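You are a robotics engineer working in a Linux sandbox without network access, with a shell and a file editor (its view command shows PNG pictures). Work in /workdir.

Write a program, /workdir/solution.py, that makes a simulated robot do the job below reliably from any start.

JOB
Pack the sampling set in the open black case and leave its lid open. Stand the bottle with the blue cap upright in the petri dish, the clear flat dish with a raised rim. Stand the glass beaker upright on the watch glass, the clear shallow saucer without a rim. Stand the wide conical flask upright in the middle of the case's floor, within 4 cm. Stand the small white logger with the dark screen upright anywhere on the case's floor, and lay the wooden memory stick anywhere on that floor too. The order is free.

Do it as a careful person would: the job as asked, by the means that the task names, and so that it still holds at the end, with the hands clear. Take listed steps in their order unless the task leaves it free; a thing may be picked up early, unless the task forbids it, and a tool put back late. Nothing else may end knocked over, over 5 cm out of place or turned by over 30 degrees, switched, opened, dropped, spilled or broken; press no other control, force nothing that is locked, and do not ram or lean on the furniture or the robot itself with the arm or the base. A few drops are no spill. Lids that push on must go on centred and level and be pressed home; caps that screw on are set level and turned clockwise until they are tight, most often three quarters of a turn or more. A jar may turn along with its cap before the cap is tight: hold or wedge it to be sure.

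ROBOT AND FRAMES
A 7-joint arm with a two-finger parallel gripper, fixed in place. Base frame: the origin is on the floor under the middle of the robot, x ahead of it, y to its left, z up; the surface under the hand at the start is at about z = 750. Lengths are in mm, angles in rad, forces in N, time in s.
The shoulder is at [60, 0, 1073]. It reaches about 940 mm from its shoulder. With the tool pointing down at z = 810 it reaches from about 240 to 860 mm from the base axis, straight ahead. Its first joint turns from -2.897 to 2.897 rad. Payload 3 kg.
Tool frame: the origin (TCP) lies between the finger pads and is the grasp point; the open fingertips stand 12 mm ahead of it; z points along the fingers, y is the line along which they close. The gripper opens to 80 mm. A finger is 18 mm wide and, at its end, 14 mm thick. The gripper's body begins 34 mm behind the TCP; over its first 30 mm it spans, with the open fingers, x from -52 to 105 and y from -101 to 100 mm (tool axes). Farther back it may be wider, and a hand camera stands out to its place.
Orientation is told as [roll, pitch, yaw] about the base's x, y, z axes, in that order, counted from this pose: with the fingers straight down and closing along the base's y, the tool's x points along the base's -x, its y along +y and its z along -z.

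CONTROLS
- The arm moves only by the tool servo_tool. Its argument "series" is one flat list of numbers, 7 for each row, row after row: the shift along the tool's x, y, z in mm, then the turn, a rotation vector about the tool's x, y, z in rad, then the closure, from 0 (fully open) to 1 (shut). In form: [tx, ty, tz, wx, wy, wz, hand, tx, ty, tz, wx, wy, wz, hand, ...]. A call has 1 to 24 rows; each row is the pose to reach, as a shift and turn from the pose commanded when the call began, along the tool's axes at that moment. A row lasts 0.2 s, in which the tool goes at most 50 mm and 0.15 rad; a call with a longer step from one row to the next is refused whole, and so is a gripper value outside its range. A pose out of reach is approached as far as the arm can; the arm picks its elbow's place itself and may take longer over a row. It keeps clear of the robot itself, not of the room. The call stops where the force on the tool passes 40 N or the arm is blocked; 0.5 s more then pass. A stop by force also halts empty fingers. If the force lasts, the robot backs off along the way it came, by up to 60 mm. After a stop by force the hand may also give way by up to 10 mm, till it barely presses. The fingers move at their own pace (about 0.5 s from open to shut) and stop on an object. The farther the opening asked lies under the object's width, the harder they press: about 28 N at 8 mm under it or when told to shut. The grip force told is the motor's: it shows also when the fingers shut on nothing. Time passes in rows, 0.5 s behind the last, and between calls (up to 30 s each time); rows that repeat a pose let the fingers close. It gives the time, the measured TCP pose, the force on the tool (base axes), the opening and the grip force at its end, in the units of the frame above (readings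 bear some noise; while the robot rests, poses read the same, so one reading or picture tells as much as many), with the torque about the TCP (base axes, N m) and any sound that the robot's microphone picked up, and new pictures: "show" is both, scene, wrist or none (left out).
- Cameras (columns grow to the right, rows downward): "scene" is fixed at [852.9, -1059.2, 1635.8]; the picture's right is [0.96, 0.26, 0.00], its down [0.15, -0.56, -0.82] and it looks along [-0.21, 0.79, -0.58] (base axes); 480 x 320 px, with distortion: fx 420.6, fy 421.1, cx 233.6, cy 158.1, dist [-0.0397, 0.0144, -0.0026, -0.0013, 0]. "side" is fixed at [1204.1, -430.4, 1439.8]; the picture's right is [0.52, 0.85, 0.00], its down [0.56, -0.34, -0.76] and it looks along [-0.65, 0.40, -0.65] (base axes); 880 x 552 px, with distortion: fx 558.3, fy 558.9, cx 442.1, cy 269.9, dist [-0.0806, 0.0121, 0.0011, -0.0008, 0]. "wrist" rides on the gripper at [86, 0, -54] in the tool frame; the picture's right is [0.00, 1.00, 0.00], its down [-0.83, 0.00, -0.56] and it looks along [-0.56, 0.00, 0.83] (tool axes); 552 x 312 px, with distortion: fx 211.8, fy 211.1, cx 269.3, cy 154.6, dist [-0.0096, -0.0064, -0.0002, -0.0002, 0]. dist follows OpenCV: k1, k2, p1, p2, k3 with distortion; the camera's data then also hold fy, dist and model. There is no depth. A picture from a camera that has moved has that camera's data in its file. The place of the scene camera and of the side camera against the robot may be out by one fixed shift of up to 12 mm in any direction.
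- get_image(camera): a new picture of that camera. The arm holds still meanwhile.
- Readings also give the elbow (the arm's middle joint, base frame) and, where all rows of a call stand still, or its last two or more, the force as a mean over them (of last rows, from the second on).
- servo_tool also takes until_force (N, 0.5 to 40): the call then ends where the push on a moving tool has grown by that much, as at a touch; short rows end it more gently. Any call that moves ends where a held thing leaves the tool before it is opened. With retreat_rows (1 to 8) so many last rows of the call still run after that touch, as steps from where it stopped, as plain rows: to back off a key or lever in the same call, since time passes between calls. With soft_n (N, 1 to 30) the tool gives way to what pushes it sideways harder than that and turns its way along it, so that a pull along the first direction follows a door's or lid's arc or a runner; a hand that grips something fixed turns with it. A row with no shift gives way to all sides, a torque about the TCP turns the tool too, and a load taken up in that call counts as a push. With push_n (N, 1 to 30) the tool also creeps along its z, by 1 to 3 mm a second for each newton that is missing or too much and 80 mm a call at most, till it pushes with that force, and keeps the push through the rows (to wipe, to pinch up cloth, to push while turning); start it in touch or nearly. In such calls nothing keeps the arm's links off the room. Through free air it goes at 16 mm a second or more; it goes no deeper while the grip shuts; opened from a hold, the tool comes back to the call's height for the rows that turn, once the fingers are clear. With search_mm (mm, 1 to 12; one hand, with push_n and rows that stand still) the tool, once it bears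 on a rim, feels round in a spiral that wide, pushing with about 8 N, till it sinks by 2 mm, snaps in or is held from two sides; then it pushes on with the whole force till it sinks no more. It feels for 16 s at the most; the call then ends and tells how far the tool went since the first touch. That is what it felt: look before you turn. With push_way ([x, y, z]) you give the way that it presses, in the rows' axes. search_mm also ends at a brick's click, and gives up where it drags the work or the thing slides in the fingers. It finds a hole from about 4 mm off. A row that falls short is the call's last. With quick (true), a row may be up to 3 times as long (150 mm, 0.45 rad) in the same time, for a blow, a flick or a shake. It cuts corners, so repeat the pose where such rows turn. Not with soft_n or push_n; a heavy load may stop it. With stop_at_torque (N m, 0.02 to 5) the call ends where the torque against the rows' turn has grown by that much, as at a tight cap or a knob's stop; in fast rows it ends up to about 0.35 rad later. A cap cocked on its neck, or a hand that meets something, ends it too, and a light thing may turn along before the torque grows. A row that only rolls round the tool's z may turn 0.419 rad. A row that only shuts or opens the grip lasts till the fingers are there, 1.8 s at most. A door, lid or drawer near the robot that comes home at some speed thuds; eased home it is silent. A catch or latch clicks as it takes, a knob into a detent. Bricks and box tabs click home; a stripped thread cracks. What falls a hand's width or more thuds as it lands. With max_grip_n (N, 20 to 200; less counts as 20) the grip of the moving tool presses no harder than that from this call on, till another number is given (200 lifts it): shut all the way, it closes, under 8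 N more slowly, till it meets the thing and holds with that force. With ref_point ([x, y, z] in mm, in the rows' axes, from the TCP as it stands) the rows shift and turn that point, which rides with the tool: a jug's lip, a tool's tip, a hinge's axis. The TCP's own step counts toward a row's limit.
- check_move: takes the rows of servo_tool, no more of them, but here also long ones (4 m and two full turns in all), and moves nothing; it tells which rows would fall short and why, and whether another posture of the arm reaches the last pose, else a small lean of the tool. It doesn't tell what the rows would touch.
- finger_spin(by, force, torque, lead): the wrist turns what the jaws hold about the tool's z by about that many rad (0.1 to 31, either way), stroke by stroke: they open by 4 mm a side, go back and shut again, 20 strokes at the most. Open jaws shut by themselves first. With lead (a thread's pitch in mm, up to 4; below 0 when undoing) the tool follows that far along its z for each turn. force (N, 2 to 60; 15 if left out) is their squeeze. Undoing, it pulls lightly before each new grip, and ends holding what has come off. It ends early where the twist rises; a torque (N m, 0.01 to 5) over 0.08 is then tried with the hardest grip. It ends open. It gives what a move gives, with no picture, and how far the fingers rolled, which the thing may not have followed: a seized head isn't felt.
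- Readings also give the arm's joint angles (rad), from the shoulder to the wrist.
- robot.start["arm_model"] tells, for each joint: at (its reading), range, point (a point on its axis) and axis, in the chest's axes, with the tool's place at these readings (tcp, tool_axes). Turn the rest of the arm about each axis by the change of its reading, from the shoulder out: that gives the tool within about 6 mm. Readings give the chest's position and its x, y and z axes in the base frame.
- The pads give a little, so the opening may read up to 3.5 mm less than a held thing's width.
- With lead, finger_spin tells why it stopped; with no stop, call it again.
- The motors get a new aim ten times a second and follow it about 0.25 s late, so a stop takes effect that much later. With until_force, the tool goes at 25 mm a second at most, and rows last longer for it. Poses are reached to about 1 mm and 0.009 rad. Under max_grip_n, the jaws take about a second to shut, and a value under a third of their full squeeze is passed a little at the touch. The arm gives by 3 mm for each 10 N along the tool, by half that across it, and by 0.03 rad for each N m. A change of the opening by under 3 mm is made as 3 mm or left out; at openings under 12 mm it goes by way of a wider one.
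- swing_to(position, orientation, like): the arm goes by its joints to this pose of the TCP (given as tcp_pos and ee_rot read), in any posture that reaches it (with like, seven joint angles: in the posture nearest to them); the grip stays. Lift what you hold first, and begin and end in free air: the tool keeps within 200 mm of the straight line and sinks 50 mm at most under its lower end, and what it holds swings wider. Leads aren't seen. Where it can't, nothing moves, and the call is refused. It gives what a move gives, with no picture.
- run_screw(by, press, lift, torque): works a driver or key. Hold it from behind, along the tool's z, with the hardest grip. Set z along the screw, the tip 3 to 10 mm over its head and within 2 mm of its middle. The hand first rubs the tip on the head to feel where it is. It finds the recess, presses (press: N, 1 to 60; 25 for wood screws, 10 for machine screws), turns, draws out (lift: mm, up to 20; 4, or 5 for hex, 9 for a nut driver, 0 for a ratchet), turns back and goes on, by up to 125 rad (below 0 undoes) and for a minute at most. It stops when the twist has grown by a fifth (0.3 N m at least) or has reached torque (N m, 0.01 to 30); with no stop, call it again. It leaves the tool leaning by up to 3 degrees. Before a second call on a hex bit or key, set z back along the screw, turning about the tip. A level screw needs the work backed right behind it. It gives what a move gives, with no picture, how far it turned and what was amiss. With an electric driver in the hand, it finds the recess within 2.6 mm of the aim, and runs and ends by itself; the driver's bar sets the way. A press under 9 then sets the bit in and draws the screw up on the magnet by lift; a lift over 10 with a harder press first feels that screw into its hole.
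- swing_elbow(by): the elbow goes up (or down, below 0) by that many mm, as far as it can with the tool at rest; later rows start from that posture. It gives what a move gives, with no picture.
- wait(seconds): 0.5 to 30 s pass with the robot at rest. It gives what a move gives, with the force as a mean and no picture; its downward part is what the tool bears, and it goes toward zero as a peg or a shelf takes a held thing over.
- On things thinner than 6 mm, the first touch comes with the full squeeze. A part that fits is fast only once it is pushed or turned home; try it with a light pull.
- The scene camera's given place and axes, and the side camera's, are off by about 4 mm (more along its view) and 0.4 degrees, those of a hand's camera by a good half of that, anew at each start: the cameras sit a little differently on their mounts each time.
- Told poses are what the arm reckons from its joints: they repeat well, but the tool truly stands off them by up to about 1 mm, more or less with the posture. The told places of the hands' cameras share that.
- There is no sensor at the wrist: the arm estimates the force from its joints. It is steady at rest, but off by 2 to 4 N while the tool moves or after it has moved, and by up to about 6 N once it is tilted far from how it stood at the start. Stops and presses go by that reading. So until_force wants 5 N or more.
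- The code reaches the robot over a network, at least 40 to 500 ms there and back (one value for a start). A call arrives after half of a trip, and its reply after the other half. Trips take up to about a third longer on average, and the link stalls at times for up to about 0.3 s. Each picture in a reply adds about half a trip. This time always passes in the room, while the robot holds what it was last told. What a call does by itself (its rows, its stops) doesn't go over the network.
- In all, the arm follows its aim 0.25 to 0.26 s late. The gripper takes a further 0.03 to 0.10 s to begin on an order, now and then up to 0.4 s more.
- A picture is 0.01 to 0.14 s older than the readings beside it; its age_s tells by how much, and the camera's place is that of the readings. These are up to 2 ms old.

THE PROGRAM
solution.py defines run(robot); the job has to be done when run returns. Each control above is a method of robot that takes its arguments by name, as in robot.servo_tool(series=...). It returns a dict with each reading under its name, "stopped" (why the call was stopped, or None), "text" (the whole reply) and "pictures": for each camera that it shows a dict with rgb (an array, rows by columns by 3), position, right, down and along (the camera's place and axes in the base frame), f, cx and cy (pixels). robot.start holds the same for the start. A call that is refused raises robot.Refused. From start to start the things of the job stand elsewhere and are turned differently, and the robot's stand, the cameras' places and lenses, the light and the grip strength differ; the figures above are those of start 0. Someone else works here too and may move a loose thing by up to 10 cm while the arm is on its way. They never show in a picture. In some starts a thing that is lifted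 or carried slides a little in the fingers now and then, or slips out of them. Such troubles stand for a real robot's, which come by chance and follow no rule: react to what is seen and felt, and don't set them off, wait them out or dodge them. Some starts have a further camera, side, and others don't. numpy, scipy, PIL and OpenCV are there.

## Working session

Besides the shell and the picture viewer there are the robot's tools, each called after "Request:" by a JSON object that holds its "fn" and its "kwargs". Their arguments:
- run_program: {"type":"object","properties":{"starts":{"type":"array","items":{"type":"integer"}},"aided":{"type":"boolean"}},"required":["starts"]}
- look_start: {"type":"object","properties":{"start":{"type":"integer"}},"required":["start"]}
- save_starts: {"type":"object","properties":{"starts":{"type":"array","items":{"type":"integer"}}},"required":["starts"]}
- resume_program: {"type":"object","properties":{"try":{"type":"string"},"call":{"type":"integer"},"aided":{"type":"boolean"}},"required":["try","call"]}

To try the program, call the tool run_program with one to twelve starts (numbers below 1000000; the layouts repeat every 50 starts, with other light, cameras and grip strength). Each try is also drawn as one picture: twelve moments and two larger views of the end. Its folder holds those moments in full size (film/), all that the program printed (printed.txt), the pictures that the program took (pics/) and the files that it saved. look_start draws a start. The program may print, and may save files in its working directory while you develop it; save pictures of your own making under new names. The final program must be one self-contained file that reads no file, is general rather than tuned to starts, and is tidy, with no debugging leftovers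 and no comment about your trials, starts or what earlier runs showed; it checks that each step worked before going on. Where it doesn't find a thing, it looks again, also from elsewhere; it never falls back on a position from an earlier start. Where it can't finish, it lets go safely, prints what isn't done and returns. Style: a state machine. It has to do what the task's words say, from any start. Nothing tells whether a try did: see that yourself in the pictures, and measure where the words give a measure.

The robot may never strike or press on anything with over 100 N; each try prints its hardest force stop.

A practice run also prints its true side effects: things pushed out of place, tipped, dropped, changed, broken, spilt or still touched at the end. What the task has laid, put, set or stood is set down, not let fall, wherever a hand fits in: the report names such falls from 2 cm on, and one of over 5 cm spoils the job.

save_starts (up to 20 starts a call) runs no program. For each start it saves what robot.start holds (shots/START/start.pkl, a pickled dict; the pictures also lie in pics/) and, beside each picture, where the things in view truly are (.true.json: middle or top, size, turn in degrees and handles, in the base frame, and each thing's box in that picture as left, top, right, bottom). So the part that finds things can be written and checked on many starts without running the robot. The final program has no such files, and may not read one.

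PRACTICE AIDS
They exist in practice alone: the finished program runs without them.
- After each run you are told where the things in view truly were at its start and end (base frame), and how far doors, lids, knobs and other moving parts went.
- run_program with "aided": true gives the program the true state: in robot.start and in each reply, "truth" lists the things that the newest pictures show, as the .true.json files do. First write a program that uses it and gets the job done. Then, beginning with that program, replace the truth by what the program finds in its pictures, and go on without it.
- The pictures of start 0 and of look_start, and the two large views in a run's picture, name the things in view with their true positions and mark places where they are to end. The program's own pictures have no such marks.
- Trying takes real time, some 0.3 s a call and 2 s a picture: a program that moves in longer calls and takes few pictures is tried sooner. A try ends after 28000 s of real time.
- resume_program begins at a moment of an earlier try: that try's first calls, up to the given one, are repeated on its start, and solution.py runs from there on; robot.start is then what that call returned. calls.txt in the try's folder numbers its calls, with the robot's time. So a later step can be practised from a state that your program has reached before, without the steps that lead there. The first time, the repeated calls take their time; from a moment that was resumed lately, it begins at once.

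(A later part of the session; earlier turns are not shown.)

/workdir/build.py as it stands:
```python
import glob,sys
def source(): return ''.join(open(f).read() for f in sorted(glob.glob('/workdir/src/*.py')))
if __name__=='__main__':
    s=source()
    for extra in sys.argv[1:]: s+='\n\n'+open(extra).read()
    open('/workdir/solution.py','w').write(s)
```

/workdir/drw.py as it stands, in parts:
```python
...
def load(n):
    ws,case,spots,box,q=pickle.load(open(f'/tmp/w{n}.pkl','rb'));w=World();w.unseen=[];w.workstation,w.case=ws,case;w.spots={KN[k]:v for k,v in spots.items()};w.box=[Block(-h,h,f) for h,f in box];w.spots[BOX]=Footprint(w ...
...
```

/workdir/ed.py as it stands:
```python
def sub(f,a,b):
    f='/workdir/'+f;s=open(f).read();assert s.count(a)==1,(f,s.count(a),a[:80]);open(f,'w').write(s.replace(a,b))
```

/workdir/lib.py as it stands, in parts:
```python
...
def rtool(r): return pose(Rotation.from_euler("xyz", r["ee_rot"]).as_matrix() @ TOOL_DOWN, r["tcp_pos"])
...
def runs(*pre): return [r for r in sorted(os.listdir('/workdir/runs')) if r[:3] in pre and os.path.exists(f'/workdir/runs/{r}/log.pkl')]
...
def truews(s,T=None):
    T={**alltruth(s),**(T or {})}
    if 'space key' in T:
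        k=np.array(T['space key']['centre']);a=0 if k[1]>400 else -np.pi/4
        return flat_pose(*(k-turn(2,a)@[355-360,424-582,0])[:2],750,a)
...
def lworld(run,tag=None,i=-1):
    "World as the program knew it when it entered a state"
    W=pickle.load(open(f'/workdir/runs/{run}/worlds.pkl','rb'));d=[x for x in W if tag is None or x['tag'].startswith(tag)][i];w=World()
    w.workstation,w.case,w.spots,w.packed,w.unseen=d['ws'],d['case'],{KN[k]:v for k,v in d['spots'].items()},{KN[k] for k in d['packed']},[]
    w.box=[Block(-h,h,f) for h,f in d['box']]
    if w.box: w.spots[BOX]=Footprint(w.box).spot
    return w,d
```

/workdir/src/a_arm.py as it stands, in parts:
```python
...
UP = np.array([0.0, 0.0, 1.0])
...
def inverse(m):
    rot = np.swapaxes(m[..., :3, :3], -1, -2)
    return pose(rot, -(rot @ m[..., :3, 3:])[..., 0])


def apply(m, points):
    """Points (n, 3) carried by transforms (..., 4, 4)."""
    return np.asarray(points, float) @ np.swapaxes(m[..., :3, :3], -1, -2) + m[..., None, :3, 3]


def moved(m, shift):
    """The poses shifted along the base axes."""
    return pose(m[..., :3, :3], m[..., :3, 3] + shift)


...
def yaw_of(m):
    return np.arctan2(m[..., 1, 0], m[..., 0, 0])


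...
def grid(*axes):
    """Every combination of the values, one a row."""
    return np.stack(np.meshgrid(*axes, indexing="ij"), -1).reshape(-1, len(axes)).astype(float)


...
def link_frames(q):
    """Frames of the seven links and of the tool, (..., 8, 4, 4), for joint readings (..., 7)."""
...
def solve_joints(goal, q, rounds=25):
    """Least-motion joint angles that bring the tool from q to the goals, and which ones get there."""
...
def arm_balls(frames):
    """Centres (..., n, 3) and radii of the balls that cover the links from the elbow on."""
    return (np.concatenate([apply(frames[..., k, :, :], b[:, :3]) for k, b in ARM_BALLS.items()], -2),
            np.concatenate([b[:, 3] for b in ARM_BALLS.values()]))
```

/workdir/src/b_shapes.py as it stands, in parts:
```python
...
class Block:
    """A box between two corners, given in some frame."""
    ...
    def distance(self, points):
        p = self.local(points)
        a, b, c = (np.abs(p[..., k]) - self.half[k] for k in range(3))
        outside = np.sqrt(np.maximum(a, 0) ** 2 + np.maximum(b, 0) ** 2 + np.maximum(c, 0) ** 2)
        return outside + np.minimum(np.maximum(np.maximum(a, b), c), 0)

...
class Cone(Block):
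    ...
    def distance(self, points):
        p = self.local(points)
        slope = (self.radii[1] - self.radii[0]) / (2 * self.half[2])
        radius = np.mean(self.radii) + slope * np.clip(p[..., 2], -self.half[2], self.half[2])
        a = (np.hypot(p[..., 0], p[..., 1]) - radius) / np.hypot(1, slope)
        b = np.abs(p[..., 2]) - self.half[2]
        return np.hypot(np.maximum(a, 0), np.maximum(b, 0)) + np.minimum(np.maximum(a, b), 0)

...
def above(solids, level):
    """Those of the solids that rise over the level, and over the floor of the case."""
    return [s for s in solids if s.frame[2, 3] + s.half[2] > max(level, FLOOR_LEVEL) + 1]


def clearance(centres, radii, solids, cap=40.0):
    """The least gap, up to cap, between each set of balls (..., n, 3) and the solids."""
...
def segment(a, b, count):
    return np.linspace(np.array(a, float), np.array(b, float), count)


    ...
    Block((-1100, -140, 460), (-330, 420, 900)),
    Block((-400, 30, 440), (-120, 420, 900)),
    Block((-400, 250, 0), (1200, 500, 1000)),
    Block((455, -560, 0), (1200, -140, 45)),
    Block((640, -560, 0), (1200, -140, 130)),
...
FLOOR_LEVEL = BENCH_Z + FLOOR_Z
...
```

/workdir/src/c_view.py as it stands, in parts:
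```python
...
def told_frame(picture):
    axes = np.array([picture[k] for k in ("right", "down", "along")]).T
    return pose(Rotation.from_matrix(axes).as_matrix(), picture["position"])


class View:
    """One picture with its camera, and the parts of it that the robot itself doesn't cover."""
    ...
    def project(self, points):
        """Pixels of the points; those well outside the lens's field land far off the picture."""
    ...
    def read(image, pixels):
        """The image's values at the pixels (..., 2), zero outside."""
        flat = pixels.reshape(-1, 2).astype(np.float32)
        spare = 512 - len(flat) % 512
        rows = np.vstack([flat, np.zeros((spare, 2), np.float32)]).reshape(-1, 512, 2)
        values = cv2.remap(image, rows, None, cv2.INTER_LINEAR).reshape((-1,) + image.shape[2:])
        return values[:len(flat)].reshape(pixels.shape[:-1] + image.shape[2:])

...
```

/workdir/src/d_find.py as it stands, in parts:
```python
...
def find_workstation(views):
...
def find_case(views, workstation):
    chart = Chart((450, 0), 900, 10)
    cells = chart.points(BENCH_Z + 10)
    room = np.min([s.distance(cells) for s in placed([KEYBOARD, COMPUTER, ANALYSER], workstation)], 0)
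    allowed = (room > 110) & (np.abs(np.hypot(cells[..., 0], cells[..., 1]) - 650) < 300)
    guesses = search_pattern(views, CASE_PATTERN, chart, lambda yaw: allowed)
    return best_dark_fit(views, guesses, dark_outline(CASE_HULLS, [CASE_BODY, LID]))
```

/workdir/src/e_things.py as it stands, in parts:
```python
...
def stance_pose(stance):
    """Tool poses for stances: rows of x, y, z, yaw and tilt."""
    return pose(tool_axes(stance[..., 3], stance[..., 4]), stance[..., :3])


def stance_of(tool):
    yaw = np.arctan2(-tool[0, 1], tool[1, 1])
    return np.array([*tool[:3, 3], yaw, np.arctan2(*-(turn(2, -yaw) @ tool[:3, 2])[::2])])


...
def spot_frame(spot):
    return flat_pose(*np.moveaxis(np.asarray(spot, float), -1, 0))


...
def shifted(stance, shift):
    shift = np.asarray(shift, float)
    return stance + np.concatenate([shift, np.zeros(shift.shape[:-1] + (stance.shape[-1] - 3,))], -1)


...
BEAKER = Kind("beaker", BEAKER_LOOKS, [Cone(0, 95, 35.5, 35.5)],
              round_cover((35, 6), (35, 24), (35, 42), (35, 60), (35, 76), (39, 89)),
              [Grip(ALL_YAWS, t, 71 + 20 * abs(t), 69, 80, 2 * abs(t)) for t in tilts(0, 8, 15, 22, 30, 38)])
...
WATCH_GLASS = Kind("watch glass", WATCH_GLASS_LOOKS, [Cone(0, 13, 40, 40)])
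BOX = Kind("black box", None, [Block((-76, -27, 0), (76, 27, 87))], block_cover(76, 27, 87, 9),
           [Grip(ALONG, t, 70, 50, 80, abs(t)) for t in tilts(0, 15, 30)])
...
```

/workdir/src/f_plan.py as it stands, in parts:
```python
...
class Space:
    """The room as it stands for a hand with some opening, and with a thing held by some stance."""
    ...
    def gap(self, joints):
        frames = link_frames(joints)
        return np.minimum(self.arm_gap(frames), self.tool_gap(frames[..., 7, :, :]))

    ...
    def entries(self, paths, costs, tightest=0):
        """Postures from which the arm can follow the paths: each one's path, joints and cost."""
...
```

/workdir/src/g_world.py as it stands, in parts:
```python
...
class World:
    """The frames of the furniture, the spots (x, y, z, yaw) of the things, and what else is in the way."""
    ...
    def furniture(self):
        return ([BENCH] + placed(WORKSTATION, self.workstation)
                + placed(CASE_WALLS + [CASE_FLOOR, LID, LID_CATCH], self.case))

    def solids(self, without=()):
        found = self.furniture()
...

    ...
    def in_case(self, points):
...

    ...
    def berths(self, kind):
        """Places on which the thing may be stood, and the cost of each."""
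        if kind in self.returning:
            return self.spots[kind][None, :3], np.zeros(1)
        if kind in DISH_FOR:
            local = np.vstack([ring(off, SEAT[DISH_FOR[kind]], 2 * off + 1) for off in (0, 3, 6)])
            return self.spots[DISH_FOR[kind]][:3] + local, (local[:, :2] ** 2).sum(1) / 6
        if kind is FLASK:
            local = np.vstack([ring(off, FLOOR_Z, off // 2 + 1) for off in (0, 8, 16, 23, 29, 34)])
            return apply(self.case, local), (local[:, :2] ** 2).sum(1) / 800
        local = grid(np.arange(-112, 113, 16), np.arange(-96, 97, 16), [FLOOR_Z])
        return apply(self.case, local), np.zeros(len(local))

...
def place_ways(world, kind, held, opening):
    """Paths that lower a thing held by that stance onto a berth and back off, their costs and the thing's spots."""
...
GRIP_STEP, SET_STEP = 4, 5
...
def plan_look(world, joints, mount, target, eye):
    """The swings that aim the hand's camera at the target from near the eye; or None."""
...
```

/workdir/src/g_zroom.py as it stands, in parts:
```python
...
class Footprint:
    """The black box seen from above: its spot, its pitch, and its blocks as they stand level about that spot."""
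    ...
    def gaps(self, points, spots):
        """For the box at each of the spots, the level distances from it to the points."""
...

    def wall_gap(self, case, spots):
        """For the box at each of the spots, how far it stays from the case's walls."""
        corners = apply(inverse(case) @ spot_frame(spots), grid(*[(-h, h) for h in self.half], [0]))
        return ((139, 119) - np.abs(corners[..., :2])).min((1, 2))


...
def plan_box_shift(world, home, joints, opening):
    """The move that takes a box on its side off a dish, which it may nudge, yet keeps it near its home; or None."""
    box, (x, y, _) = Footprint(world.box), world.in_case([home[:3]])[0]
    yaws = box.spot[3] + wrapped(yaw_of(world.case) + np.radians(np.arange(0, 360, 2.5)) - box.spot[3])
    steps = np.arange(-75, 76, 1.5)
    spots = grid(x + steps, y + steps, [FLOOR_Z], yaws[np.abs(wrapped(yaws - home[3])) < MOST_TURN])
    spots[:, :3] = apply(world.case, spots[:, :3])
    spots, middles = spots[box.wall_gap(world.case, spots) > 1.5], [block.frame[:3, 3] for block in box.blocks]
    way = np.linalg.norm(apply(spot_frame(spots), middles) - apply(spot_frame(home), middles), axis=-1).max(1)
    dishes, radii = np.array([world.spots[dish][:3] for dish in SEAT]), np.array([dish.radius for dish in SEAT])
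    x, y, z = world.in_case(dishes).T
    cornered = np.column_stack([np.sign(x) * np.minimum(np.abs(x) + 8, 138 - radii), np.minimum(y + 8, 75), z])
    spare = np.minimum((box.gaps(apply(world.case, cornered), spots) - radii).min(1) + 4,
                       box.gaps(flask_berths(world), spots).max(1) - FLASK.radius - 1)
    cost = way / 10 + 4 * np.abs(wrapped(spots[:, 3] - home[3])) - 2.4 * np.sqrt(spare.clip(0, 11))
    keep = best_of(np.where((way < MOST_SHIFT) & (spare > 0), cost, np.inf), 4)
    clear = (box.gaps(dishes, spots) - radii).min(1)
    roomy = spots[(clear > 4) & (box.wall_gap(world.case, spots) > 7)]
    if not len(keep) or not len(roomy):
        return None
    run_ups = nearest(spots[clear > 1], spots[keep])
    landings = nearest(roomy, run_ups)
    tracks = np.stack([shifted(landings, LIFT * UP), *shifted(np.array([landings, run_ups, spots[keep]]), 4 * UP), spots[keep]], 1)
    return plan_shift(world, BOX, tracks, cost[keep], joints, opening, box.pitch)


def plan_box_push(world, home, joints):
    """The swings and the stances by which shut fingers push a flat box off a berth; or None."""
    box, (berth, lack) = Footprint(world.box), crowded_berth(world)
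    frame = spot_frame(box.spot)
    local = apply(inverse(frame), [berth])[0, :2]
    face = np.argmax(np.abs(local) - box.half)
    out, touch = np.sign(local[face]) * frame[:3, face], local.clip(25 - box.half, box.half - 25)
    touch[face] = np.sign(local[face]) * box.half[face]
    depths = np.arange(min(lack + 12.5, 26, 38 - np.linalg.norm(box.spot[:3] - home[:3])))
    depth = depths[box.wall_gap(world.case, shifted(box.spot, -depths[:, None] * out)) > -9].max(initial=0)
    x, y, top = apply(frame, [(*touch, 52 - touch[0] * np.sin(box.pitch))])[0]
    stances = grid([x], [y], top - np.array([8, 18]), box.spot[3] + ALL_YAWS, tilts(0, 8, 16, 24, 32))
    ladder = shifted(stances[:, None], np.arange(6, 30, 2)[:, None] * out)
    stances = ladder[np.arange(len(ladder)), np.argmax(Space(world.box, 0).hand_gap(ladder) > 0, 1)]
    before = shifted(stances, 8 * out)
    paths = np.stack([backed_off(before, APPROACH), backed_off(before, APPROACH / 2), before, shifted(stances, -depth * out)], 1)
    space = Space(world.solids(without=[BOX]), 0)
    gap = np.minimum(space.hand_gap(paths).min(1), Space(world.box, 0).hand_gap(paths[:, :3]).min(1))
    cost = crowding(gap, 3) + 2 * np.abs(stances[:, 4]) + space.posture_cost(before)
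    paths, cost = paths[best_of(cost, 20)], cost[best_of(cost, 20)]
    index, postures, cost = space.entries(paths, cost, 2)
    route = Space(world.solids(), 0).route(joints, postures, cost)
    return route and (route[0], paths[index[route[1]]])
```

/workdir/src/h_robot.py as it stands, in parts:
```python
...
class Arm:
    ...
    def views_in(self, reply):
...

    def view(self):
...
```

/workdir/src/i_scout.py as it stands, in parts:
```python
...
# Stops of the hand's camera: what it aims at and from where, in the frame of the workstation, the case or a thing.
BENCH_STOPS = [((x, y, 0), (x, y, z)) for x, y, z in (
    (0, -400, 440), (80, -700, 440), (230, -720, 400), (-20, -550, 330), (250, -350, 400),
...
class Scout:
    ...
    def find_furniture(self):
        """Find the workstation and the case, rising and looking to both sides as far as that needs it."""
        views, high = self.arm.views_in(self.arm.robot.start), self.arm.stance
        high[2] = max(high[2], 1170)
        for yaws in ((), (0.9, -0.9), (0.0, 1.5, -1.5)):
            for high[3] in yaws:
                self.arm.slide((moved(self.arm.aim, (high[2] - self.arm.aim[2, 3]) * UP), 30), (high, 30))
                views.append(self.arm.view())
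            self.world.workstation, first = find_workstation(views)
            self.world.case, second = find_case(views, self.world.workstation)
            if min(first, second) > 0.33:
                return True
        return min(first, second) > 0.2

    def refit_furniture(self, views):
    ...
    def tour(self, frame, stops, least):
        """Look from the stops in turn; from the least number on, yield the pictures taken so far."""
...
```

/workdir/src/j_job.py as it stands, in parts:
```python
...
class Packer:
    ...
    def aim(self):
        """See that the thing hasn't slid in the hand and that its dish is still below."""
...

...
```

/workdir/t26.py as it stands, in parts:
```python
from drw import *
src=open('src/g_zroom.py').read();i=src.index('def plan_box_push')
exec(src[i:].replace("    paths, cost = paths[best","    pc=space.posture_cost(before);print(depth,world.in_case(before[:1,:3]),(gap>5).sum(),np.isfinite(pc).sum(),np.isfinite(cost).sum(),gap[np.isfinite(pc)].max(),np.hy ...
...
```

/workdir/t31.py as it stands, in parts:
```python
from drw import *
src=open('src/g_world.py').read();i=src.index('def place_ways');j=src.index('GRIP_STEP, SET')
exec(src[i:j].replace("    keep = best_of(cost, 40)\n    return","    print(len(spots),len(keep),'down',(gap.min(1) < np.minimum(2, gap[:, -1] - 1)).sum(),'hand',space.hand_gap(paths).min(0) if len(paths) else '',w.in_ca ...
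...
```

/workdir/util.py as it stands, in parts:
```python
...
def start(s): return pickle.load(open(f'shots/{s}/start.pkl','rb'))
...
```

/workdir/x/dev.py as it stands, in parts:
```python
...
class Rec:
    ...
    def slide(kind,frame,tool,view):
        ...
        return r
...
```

View /workdir/v/a.png

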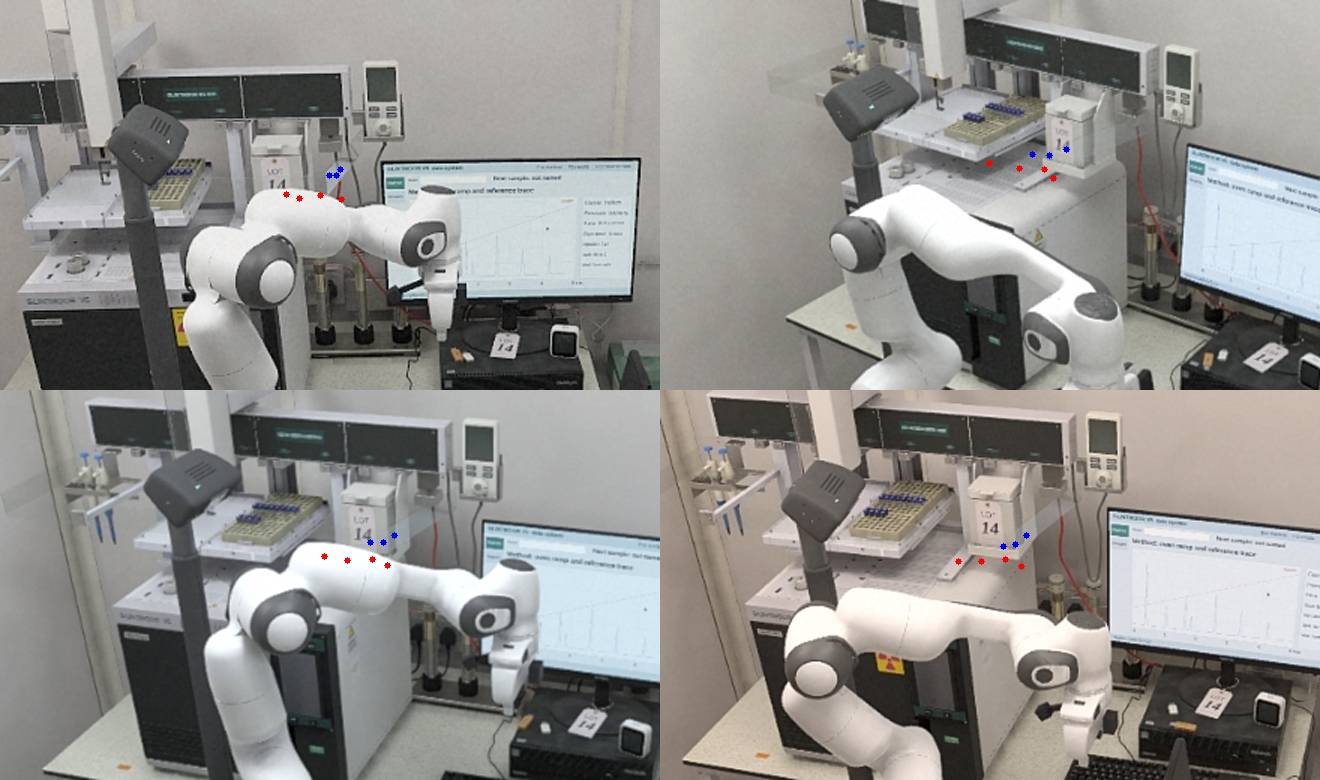

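```bash
cd /workdir && cat > t44.py <<'E'
from lib import *
import cv2
ims=[]
LINES=[((-235,250,650),(-235,-250,650)),((-235,-250,650),(-1200,-250,650))]
for s,c in ((38,'side'),(52,'side'),(58,'side'),(25,'side'),(27,'side'),(18,'side')):
    ws=truews(s);d=start(s);v=View(d['pictures'][c],np.array(d['joint angles']),d['opening'],None)
    m=v.project(apply(ws,[(-250,-50,620)]))[0];x0=int(m[0]-90);y0=max(int(m[1]-50),0)
    im=v.rgb[y0:y0+100,x0:x0+160,::-1].astype(float);im=np.clip((im-np.percentile(im,15))/(np.percentile(im,97)-np.percentile(im,15))*255,0,255).astype(np.uint8)
    im=cv2.resize(im,None,fx=4,fy=4,interpolation=cv2.INTER_CUBIC)
    for a,b in LINES:
        for q in (v.project(apply(ws,segment(a,b,11)))-(x0,y0)+.5)*4: cv2.circle(im,tuple(map(int,q)),2,(0,0,255),-1)
    ims.append(im)
cv2.imwrite('v/a.png',np.vstack([np.hstack(ims[k:k+2]) for k in (0,2,4)]))
E
python t44.py
```

```text
(no output)
```

View /workdir/v/a.png

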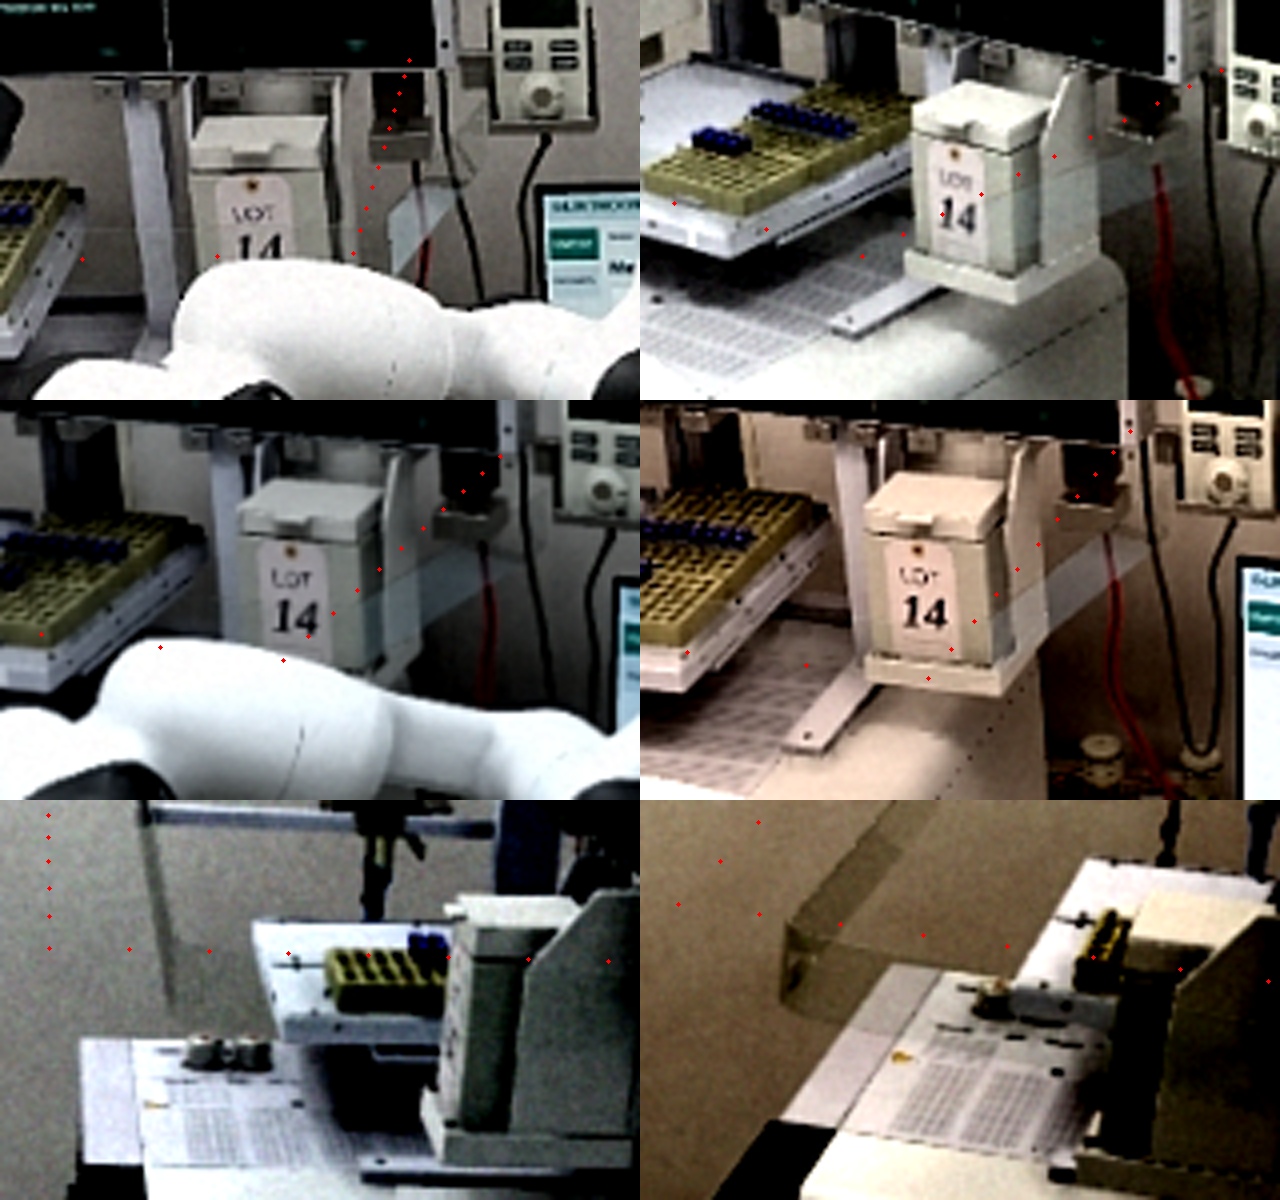

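```bash
cd /workdir && cat > t45.py <<'E'
from lib import *
from scipy.optimize import least_squares
V={}
for k,s in enumerate((38,52,58,25,27,18)):
    ws=truews(s);d=start(s);v=View(d['pictures']['side'],np.array(d['joint angles']),d['opening'],None)
    m=v.project(apply(ws,[(-250,-50,620)]))[0];x0=int(m[0]-90);y0=max(int(m[1]-50),0)
    V[s]=(v,ws,np.array([x0,y0])-np.array([k%2*640,k//2*400])/4-.5)
def tri(obs):
    f=lambda p:np.concatenate([V[s][0].project(apply(V[s][1],[p]))[0]-(np.array(q)/4+V[s][2]) for s,q in obs.items()])
    r=least_squares(f,[-200,-150,620]);print(r.x.round(),r.fun.round(1))
tri({27:(162,938),18:(787,922),38:(392,228)})
tri({27:(174,1005),18:(782,997)})
tri({27:(162,938),18:(787,922)})
tri({38:(430,178),52:(1158,153),58:(490,535),25:(1122,528)})
E
python t45.py
```

```text
[-216. -180.  654.] [ 0.   3.  -0.8 -0.5 -0.9 -3.1]
[-182. -171.  624.] [ 0.6  1.9 -0.4 -1.8]
[-214. -179.  658.] [ 0.6  1.7 -0.4 -1.7]
[-211.  128.  608.] [-0.1 -7.2  2.1  2.4 -1.7  3.8 -1.2  1.3]
```

```bash
cd /workdir && python - <<'E'
from ed import sub
sub('src/b_shapes.py',"""    Block((-400, 30, 440), (-120, 420, 900)),
""","""    Block((-400, 30, 440), (-120, 420, 900)),
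    Block((-1100, -198, 598), (-172, 420, 672)),
""")
E
cat > t40.py <<'E'
from lib import *
R={}
for r in runs('009','010','012','013','014','015','023','024'):
    s=int(r.split('start')[1]);L=pickle.load(open(f'runs/{r}/log.pkl','rb'));W=pickle.load(open(f'runs/{r}/worlds.pkl','rb')) if os.path.exists(f'runs/{r}/worlds.pkl') else None
    if W: R[s]=(L[0][2],W[-1]['ws'],W[-1]['case'])
print('without side:',[s for s in range(60) if 'side' not in start(s)['pictures']],[s for s in R if 'side' not in R[s][0]['pictures']])
for s,(r,ws,case) in sorted(R.items()):
    tool=rtool(r);J=np.array(r['joint angles']);M=inverse(tool)@told_frame(r['pictures']['wrist'])
    V=[View(p,J,r['opening'],tool@M if c=='wrist' else None) for c,p in r['pictures'].items() if c!='side']
    f,a=find_workstation(V);c,b=find_case(V,f)
    w=World();w.workstation,w.case=ws,case
    sp=Space(w.furniture(),80);st=stance_of(tool);g=[sp.gap(J)]
    for z in (1090,1170):
        s2=st.copy();s2[2]=max(z,st[2]);j2=solve_joints(stance_pose(s2[None]),J[None],12)[0][0];g.append(sp.gap(j2))
    ew,ec=np.linalg.norm((f-ws)[:3,3]),np.linalg.norm((c-case)[:3,3])
    if min(a,b)<.25 or min(g)<15 or max(ew,ec)>30: print(s,tool[:3,3].round(),f'ws {a:.2f} e{ew:.0f} case {b:.2f} e{ec:.0f}','gaps',np.round(g))
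E
python t40.py
```

```text
without side: [] []
114 [ 528.   64. 1141.] ws 0.47 e34 case 0.46 e2 gaps [40. 40. 40.]
117 [ 164.  367. 1105.] ws 0.44 e9 case 0.42 e8 gaps [-44. -44. -44.]
118 [ 478.   83. 1099.] ws 0.23 e134 case 0.45 e6 gaps [40. 40. 40.]
143 [ 332.  242. 1142.] ws 0.61 e9 case 0.66 e3 gaps [ 7.  7. 13.]
151 [ 479.  -72. 1053.] ws 0.50 e24 case 0.41 e12 gaps [10. 26. 40.]
200 [ 430.  225. 1094.] ws 0.57 e5 case 0.43 e6 gaps [-36. -36. -40.]
210 [ 488.   52. 1107.] ws 0.47 e6 case 0.33 e2 gaps [16. 16.  8.]
217 [ 311.  372. 1127.] ws 0.46 e12 case 0.31 e3 gaps [-21. -21. -23.]
220 [ 490.   82. 1137.] ws 0.55 e31 case 0.39 e3 gaps [40. 40. 40.]
226 [ 468.  128. 1045.] ws 0.45 e19 case 0.46 e17 gaps [ 26. -14. -60.]
229 [ 450.  219. 1056.] ws 0.65 e10 case 0.56 e13 gaps [ -6. -36. -51.]
244 [ 395.  113. 1060.] ws 0.38 e11 case 0.64 e18 gaps [28. 16. 14.]
248 [ 310.  466. 1086.] ws 0.42 e5 case 0.51 e11 gaps [ -9. -13. -57.]
```

```bash
cd /workdir && cat > t46.py <<'E'
from lib import *
G=Block((-1100,-180,608),(-200,420,658));out=[]
for r in runs('009','010','012','013','014','015','023','024'):
    if not os.path.exists(f'runs/{r}/worlds.pkl'): continue
    L=pickle.load(open(f'runs/{r}/log.pkl','rb'));ws=pickle.load(open(f'runs/{r}/worlds.pkl','rb'))[-1]['ws']
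    J=np.array([l[2]['joint angles'] for l in L if 'joint angles' in l[2]]);JJ=np.vstack([J[:1],*(segment(a,b,8)[1:] for a,b in zip(J,J[1:]))])
    c,rad=arm_balls(link_frames(JJ));c=apply(inverse(ws),c.reshape(-1,3)).reshape(c.shape);d=G.distance(c)-rad
    i,k=np.unravel_index(d.argmin(),d.shape);out.append((round(d[i,k]),r,int(i),int(k),c[i,k].round().tolist(),rad[k]))
for o in sorted(out)[:16]: print(*o)
E
python t46.py
```

```text
-37 024_start245 448 15 [-185.0, -181.0, 607.0] 52.0
-19 024_start236 525 9 [-186.0, -211.0, 675.0] 57.0
-15 013_start117 0 15 [-207.0, -214.0, 595.0] 52.0
-13 010_start117 0 15 [-207.0, -216.0, 595.0] 52.0
-13 012_start117 0 15 [-207.0, -217.0, 595.0] 52.0
-7 024_start200 0 15 [-217.0, -218.0, 584.0] 52.0
0 024_start226 7 9 [-225.0, -204.0, 557.0] 57.0
4 024_start202 490 15 [-155.0, -190.0, 576.0] 52.0
5 024_start217 14 9 [-174.0, -236.0, 626.0] 57.0
14 010_start143 3 15 [-185.0, -244.0, 601.0] 52.0
14 024_start248 0 9 [-212.0, -206.0, 542.0] 57.0
15 023_start305 392 9 [-144.0, -182.0, 562.0] 57.0
16 015_start305 245 10 [-153.0, -165.0, 573.0] 42.0
24 014_start229 0 15 [-156.0, -152.0, 547.0] 52.0
27 015_start230 977 12 [-185.0, -216.0, 551.0] 42.0
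28 014_start216 336 15 [-163.0, -204.0, 541.0] 52.0
```

```bash
cd /workdir && python - <<'E'
from ed import sub
sub('src/b_shapes.py',"Block((-1100, -198, 598), (-172, 420, 672)),","Block((-1100, -180, 603), (-195, 420, 662)),")
sub('src/i_scout.py','''        """Find the workstation and the case, rising and looking to both sides as far as that needs it."""
        views, high = self.arm.views_in(self.arm.robot.start), self.arm.stance
        high[2] = max(high[2], 1170)
        for yaws in ((), (0.9, -0.9), (0.0, 1.5, -1.5)):
            for high[3] in yaws:
                self.arm.slide((moved(self.arm.aim, (high[2] - self.arm.aim[2, 3]) * UP), 30), (high, 30))
                views.append(self.arm.view())
            self.world.workstation, first = find_workstation(views)
            self.world.case, second = find_case(views, self.world.workstation)
            if min(first, second) > 0.33:
                return True
        return min(first, second) > 0.2
''','''        """Find the workstation and the case, looking again from high above the bench while they show poorly."""
        world, views = self.world, self.arm.views_in(self.arm.robot.start)
        for stops in ([], OVERVIEW_STOPS[:2], OVERVIEW_STOPS[2:]):
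            views += next(self.tour(world.workstation, stops, 2), [])
            world.workstation, first = find_workstation(views)
            world.case, second = find_case(views, world.workstation)
            if min(first, second) > 0.33:
                return True
        return min(first, second) > 0.2
''')
sub('src/i_scout.py','''BENCH_STOPS = [''','''OVERVIEW_STOPS = [((100, -20, 0), (20, -380, 480)), ((260, -450, 0), (0, -480, 480)),
                  ((200, -300, 0), (60, -650, 520)), ((150, -150, 0), (200, -400, 500))]
BENCH_STOPS = [''')
E
for d in runs/02[1-4]_* runs/01[3-5]_*; do python - "$d" <<'E'
import sys,re
d=sys.argv[1]
try: L=open(d+'/log.txt').read().split('\n')
except: sys.exit()
st='';o=[]
for l in L:
    if l and not l.startswith(' '): st=l
    if 'held thing left' in l: o.append(st+' z'+re.findall(r'\[[^\]]*\]',l)[0].split(',')[-1][:-1])
if o: print(d[5:],o,[l[8:90] for l in L if l.startswith('SUMMARY')])
E
done
```

```text
013_start117 ['carry stick z 948.0', 'SUMMARY woo!BAD(z754,t180) log bea2 bot4 fla23 753s calls241 push_box box; stop@carry stick:the held thing left the tool; the commanded pose is now the ; recover stick; relocate stick; search stick; refused; retry bottle; refused; moved conical flask 86 t0 @approach flask; moved conical flask 6 t0 @approach flask; relocate flask; slide@try_hold flask [ -0.4   1.7 -28.4] true[ -1.1   0.9 -25. ]; release flask; relocate flask z[ -0.4   1.7 -28.4'] ['woo!BAD(z754,t180) log bea2 bot4 fla23 753s calls241 push_box box; stop@carry stic']
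013_start222 ['carry logger z 1034.0', 'SUMMARY woo log!BAD(z610,t90) bea1 bot1 fla7 528s calls172 slide@aim stick [ 0.  0. -0.] true[-1.  1. -8.]; stop@carry logger:the held thing left the tool; the commanded pose is now the ; recover logger; moved room logger 249 t90 @recover logger; relocate logger; search logger z[ 0.  0. -0.'] ['woo log!BAD(z610,t90) bea1 bot1 fla7 528s calls172 slide@aim stick [ 0.  0. -0.] t']Traceback (most recent call last):
  File "<stdin>", line 8, in <module>
IndexError: list index out of range
Traceback (most recent call last):
  File "<stdin>", line 8, in <module>
IndexError: list index out of range
Traceback (most recent call last):
  File "<stdin>", line 8, in <module>
IndexError: list index out of range
Traceback (most recent call last):
  File "<stdin>", line 8, in <module>
IndexError: list index out of range
Traceback (most recent call last):
  File "<stdin>", line 8, in <module>
IndexError: list index out of range
Traceback (most recent call last):
  File "<stdin>", line 8, in <module>
IndexError: list index out of range
Traceback (most recent call last):
  File "<stdin>", line 8, in <module>
IndexError: list index out of range
Traceback (most recent call last):
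  File "<stdin>", line 8, in <module>
IndexError: list index out of range
Traceback (most recent call last):
  File "<stdin>", line 8, in <module>
IndexError: list index out of range
Traceback (most recent call last):
  File "<stdin>", line 8, in <module>
IndexError: list index out of range
```

```bash
cd /workdir && cat > slips.py <<'E'
import sys,re,glob
for d in sorted(x for p in sys.argv[1:] for x in glob.glob(f'runs/{p}_*')):
    try: L=open(d+'/log.txt').read().split('\n')
    except: continue
    st='';o=[];t0=0;t=0
    for l in L:
        if l and not l.startswith(' '): st=l
        m=re.match(r'    \d+ (servo|swing) (\d+) \[(.*?)\]',l)
        if m:
            t=int(m[2])
            if st.startswith('grasp'): t0=t
            if 'held thing left' in l: o.append(f'{st} +{t-t0}s z{float(m[3].split(",")[-1]):.0f}')
    if o: print(d[5:],o,[re.sub(r' \d+s calls.*','',l)[8:90] for l in L if l.startswith('SUMMARY')])
E
python slips.py 013 014 015 016 017 018 019 020 021 022 023 024
```

```text
013_start117 ['carry stick +2s z948'] ['woo!BAD(z754,t180) log bea2 bot4 fla23']
013_start128 ['carry bottle +2s z987'] ['woo log bea1 bot2 fla6']
013_start222 ['carry logger +2s z1034'] ['woo log!BAD(z610,t90) bea1 bot1 fla7']
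014_start216 ['carry stick +5s z1005'] ['woo log bea1 bot2 fla8']
015_start208 ['carry bottle +2s z1017'] ['woo log bea1 bot614!BAD(z-10,t90) fla1']
015_start224 ['carry bottle +3s z991'] ['woo log bea2 bot3 fla1']
015_start230 ['carry logger +2s z1038'] ['woo log!BAD(z776,t90) bea2 bot1 fla6']
015_start232 ['carry flask +2s z1043'] ['woo log bea1 bot3 fla243!BAD(z713,t99)']
015_start234 ['carry beaker +2s z976'] ['woo log bea742!BAD(z-19,t89) bot1 fla1']
015_start305 ['grasp stick +0s z864'] ['woo!BAD(z846,t90) log bea2 bot1 fla11']
023_start242 ['hoist logger +2s z967', 'hoist beaker +2s z880'] ['woo log bea1 bot2 fla2']
024_start226 ['carry bottle +7s z1124', 'hoist flask +2s z958'] ['woo log bea1 bot125!BAD(z737,t91) fla279!BAD(z750,t0)']
```

```bash
cd /workdir && cat > t47.py <<'E'
from lib import *
w,d=lworld('024_start218','carry beaker');held=d['held'];print('glass in case',w.in_case([w.spots[WATCH_GLASS][:3]]),'box',w.in_case([w.spots[BOX][:3]]),'case',w.case[:2,3],np.degrees(yaw_of(w.case)),held)
pts,c=w.berths(BEAKER);bes=above(w.solids([BEAKER,WATCH_GLASS]),FLOOR_LEVEL)
for p,k in zip(pts,c):
    g=[clearance((p+BEAKER.cover[:,:3])[None],BEAKER.cover[:,3],[s])[0] for s in bes]
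    print(w.in_case([p])[0].round(1),round(k,1),round(min(g),1),np.argmin(g))
for grip in BEAKER.grips:
    P,C,S=place_ways(w,BEAKER,grip.stances[0],80)
    sp=Space(w.solids([BEAKER]),80);e=sp.entries(P[:8],C[:8],SET_STEP)
    print(round(np.degrees(grip.stances[0,4])),len(C),C[:3],[(round(np.linalg.norm(s[:2]-w.spots[WATCH_GLASS][:2]))) for s in S[:6]],e[2][:1])
E
python t47.py; sed -n '/^CASE_BODY/,/^$/p;/^CASE_WALLS/,/^$/p' src/b_shapes.py | awk '!s[$0]++'
```

```text
glass in case [[99.2  75.08  4.  ]] box [[110.09 -41.43   2.37]] case [649.58 204.3 ] 1.7754526496448204 [ 0.    0.   76.24  5.5  -0.26]
[99.2 75.1 13. ] 0.0 -0.8 20
[102.2  75.   13. ] 1.5 -0.7 20
[101.1  77.4  13. ] 1.5 -3.0 20
[98.6 78.  13. ] 1.5 -3.7 20
[96.5 76.5 13. ] 1.5 -2.1 20
[96.5 73.9 13. ] 1.5 0.4 20
[98.4 72.2 13. ] 1.5 2.1 20
[101.   72.7  13. ] 1.5 1.6 20
[105.2  74.9  13. ] 6.0 -1.2 19
[104.6  77.7  13. ] 6.0 -3.4 20
[102.8  79.9  13. ] 6.0 -5.5 20
[100.1  81.   13. ] 6.0 -6.6 20
[97.3 80.8 13. ] 6.0 -6.4 20
[94.8 79.2 13. ] 6.0 -4.8 20
[93.4 76.7 13. ] 6.0 -2.4 20
[93.3 73.8 13. ] 6.0 0.5 20
[94.6 71.2 13. ] 6.0 3.0 20
[96.9 69.5 13. ] 6.0 1.5 32
[99.7 69.1 13. ] 6.0 1.0 32
[102.5  70.   13. ] 6.0 1.6 19
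[104.4  72.1  13. ] 6.0 -0.4 19
-38 4 [10.45 10.86 10.92] [6, 6, 6, 6] [10.91]
-30 6 [10.67 11.1  11.2 ] [6, 6, 6, 6, 6, 6] [11.12]
-22 7 [ 9.75 10.08 10.17] [6, 6, 6, 6, 6, 6] [10.18]
-15 9 [9.77 9.85 9.89] [6, 6, 6, 6, 6, 6] [10.2]
-8 12 [10.76 10.82 10.88] [6, 6, 6, 6, 6, 6] [11.34]
0 0 [] [] []
8 0 [] [] []
15 0 [] [] []
22 0 [] [] []
30 0 [] [] []
38 20 [10.11 10.11 10.32] [6, 6, 6, 6, 6, 6] [10.46]
CASE_BODY = Block((-145, -125, 0), (145, 125, 40))
CASE_WALLS = [Block((-145, -125, 0), (145, -119, 40)), Block((-145, 119, 0), (145, 125, 40)),
              Block((-145, -125, 0), (-139, 125, 40)), Block((139, -125, 0), (145, 125, 40))]
CASE_FLOOR = Block((-145, -125, -20), (145, 125, FLOOR_Z))
HINGE = pose(turn(0, np.radians(-100)), (0, 125, 58))
LID = Block((-145, -250, -18), (145, 0, 0), HINGE)
LID_CATCH = Block((-40, -262, -18), (40, -250, 0), HINGE)
```

```bash
cd /workdir && python - <<'E'
from ed import sub
sub('src/g_world.py',"for off in (0, 3, 6)])","for off in (0, 2, 3, 4, 6)])")
sub('src/g_zroom.py','''    def wall_gap(self, case, spots):
        """For the box at each of the spots, how far it stays from the case's walls."""
        corners = apply(inverse(case) @ spot_frame(spots), grid(*[(-h, h) for h in self.half], [0]))
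        return ((139, 119) - np.abs(corners[..., :2])).min((1, 2))
''','''    def wall_gaps(self, case, spots):
        """For the box at each of the spots, how far each corner stays from the case's two nearest walls."""
        corners = apply(inverse(case) @ spot_frame(spots), grid(*[(-h, h) for h in self.half], [0]))
        return ((139, 119) - np.abs(corners[..., :2])).reshape(-1, 8)
''')
sub('src/g_zroom.py',"spots[box.wall_gap(world.case, spots) > 1.5]","spots[box.wall_gaps(world.case, spots).min(1) > 1.5]")
sub('src/g_zroom.py',"(box.wall_gap(world.case, spots) > 7)","(box.wall_gaps(world.case, spots).min(1) > 7)")
sub('src/g_zroom.py','''    depth = depths[box.wall_gap(world.case, shifted(box.spot, -depths[:, None] * out)) > -9].max(initial=0)
''','''    gaps = box.wall_gaps(world.case, shifted(box.spot, -depths[:, None] * out))
    on_rim = (gaps[:1] < 0) & (abs(box.pitch) > 0.08)
    depth = depths[((gaps > -9) | on_rim).all(1)].max(initial=0)
''')
E
python t47.py | tail -11; python - <<'E'
from lib import *
for run in ('024_start243','024_start262','024_start202','024_start217','024_start236'):
    w,d=lworld(run,'push_box',0);b=Footprint(w.box);r=plan_box_push(w,b.spot,d['joints']);print(run,round(np.degrees(b.pitch)),b.wall_gaps(w.case,b.spot[None]).round(),np.linalg.norm((r[1][3]-r[1][2])[:3])-8)
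for run in ('013_start117','024_start200','024_start217','024_start226','024_start248'):
    w,d=lworld(run);L=pickle.load(open(f'runs/{run}/log.pkl','rb'));J=np.array(L[0][2]['joint angles']);w.unseen=World().unseen;w.spots={};M=inverse(rtool(L[0][2]))@told_frame(L[0][2]['pictures']['wrist'])
    print(run,Space(w.solids(),80).gap(J),[len(r) if (r:=plan_look(w,J,M,*apply(w.workstation,s))) is not None else None for s in OVERVIEW_STOPS+BENCH_STOPS[:2]])
E
```

```text
-38 5 [ 7.11 10.45 10.86] [4, 6, 6, 6, 6] [7.58]
-30 7 [ 7.29 10.67 11.1 ] [4, 6, 6, 6, 6, 6] [7.74]
-22 2 [6.52 7.16] [4, 4] [6.95]
-15 2 [6.61 6.65] [4, 4] [7.04]
-8 14 [ 7.82  8.05 10.76] [4, 4, 6, 6, 6, 6] [8.6]
0 0 [] [] []
8 0 [] [] []
15 0 [] [] []
22 0 [] [] []
30 0 [] [] []
38 4 [7.08 7.08 7.11] [4, 4, 4, 4] [7.43]
024_start243 -16 [[133.  35. 133. 116. -19.  35. -19. 116.]] 20.000000000000018
024_start262 6 [[ 32.  74. 118.  67.  43.  13. 130.  19.]] 21.000000000000007
024_start202 0 [[114.  28. 121. 114.  12.  15.   5. 102.]] 18.000000000000025
024_start217 0 [[129.  25. 126. 112.  -2.  28.  -0. 115.]] 16.999999999999947
024_start236 0 [[121.  36. 129. 115.   6.  21.  -2. 108.]] 25.0
013_start117 -24.98939247517199 [2, 2, 2, 2, 2, 2]
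024_start200 -17.374550282594953 [2, 2, 2, 2, 2, 2]
024_start217 1.8329407381015983 [1, 1, 1, 2, 1, 1]
024_start226 39.66687514757939 [1, 1, None, 2, 1, 2]
024_start248 1.1664686029822633 [2, 2, 2, 2, 2, 1]
```

```bash
cd /workdir && python build.py x/dev.py
```

```text
(no output)
```

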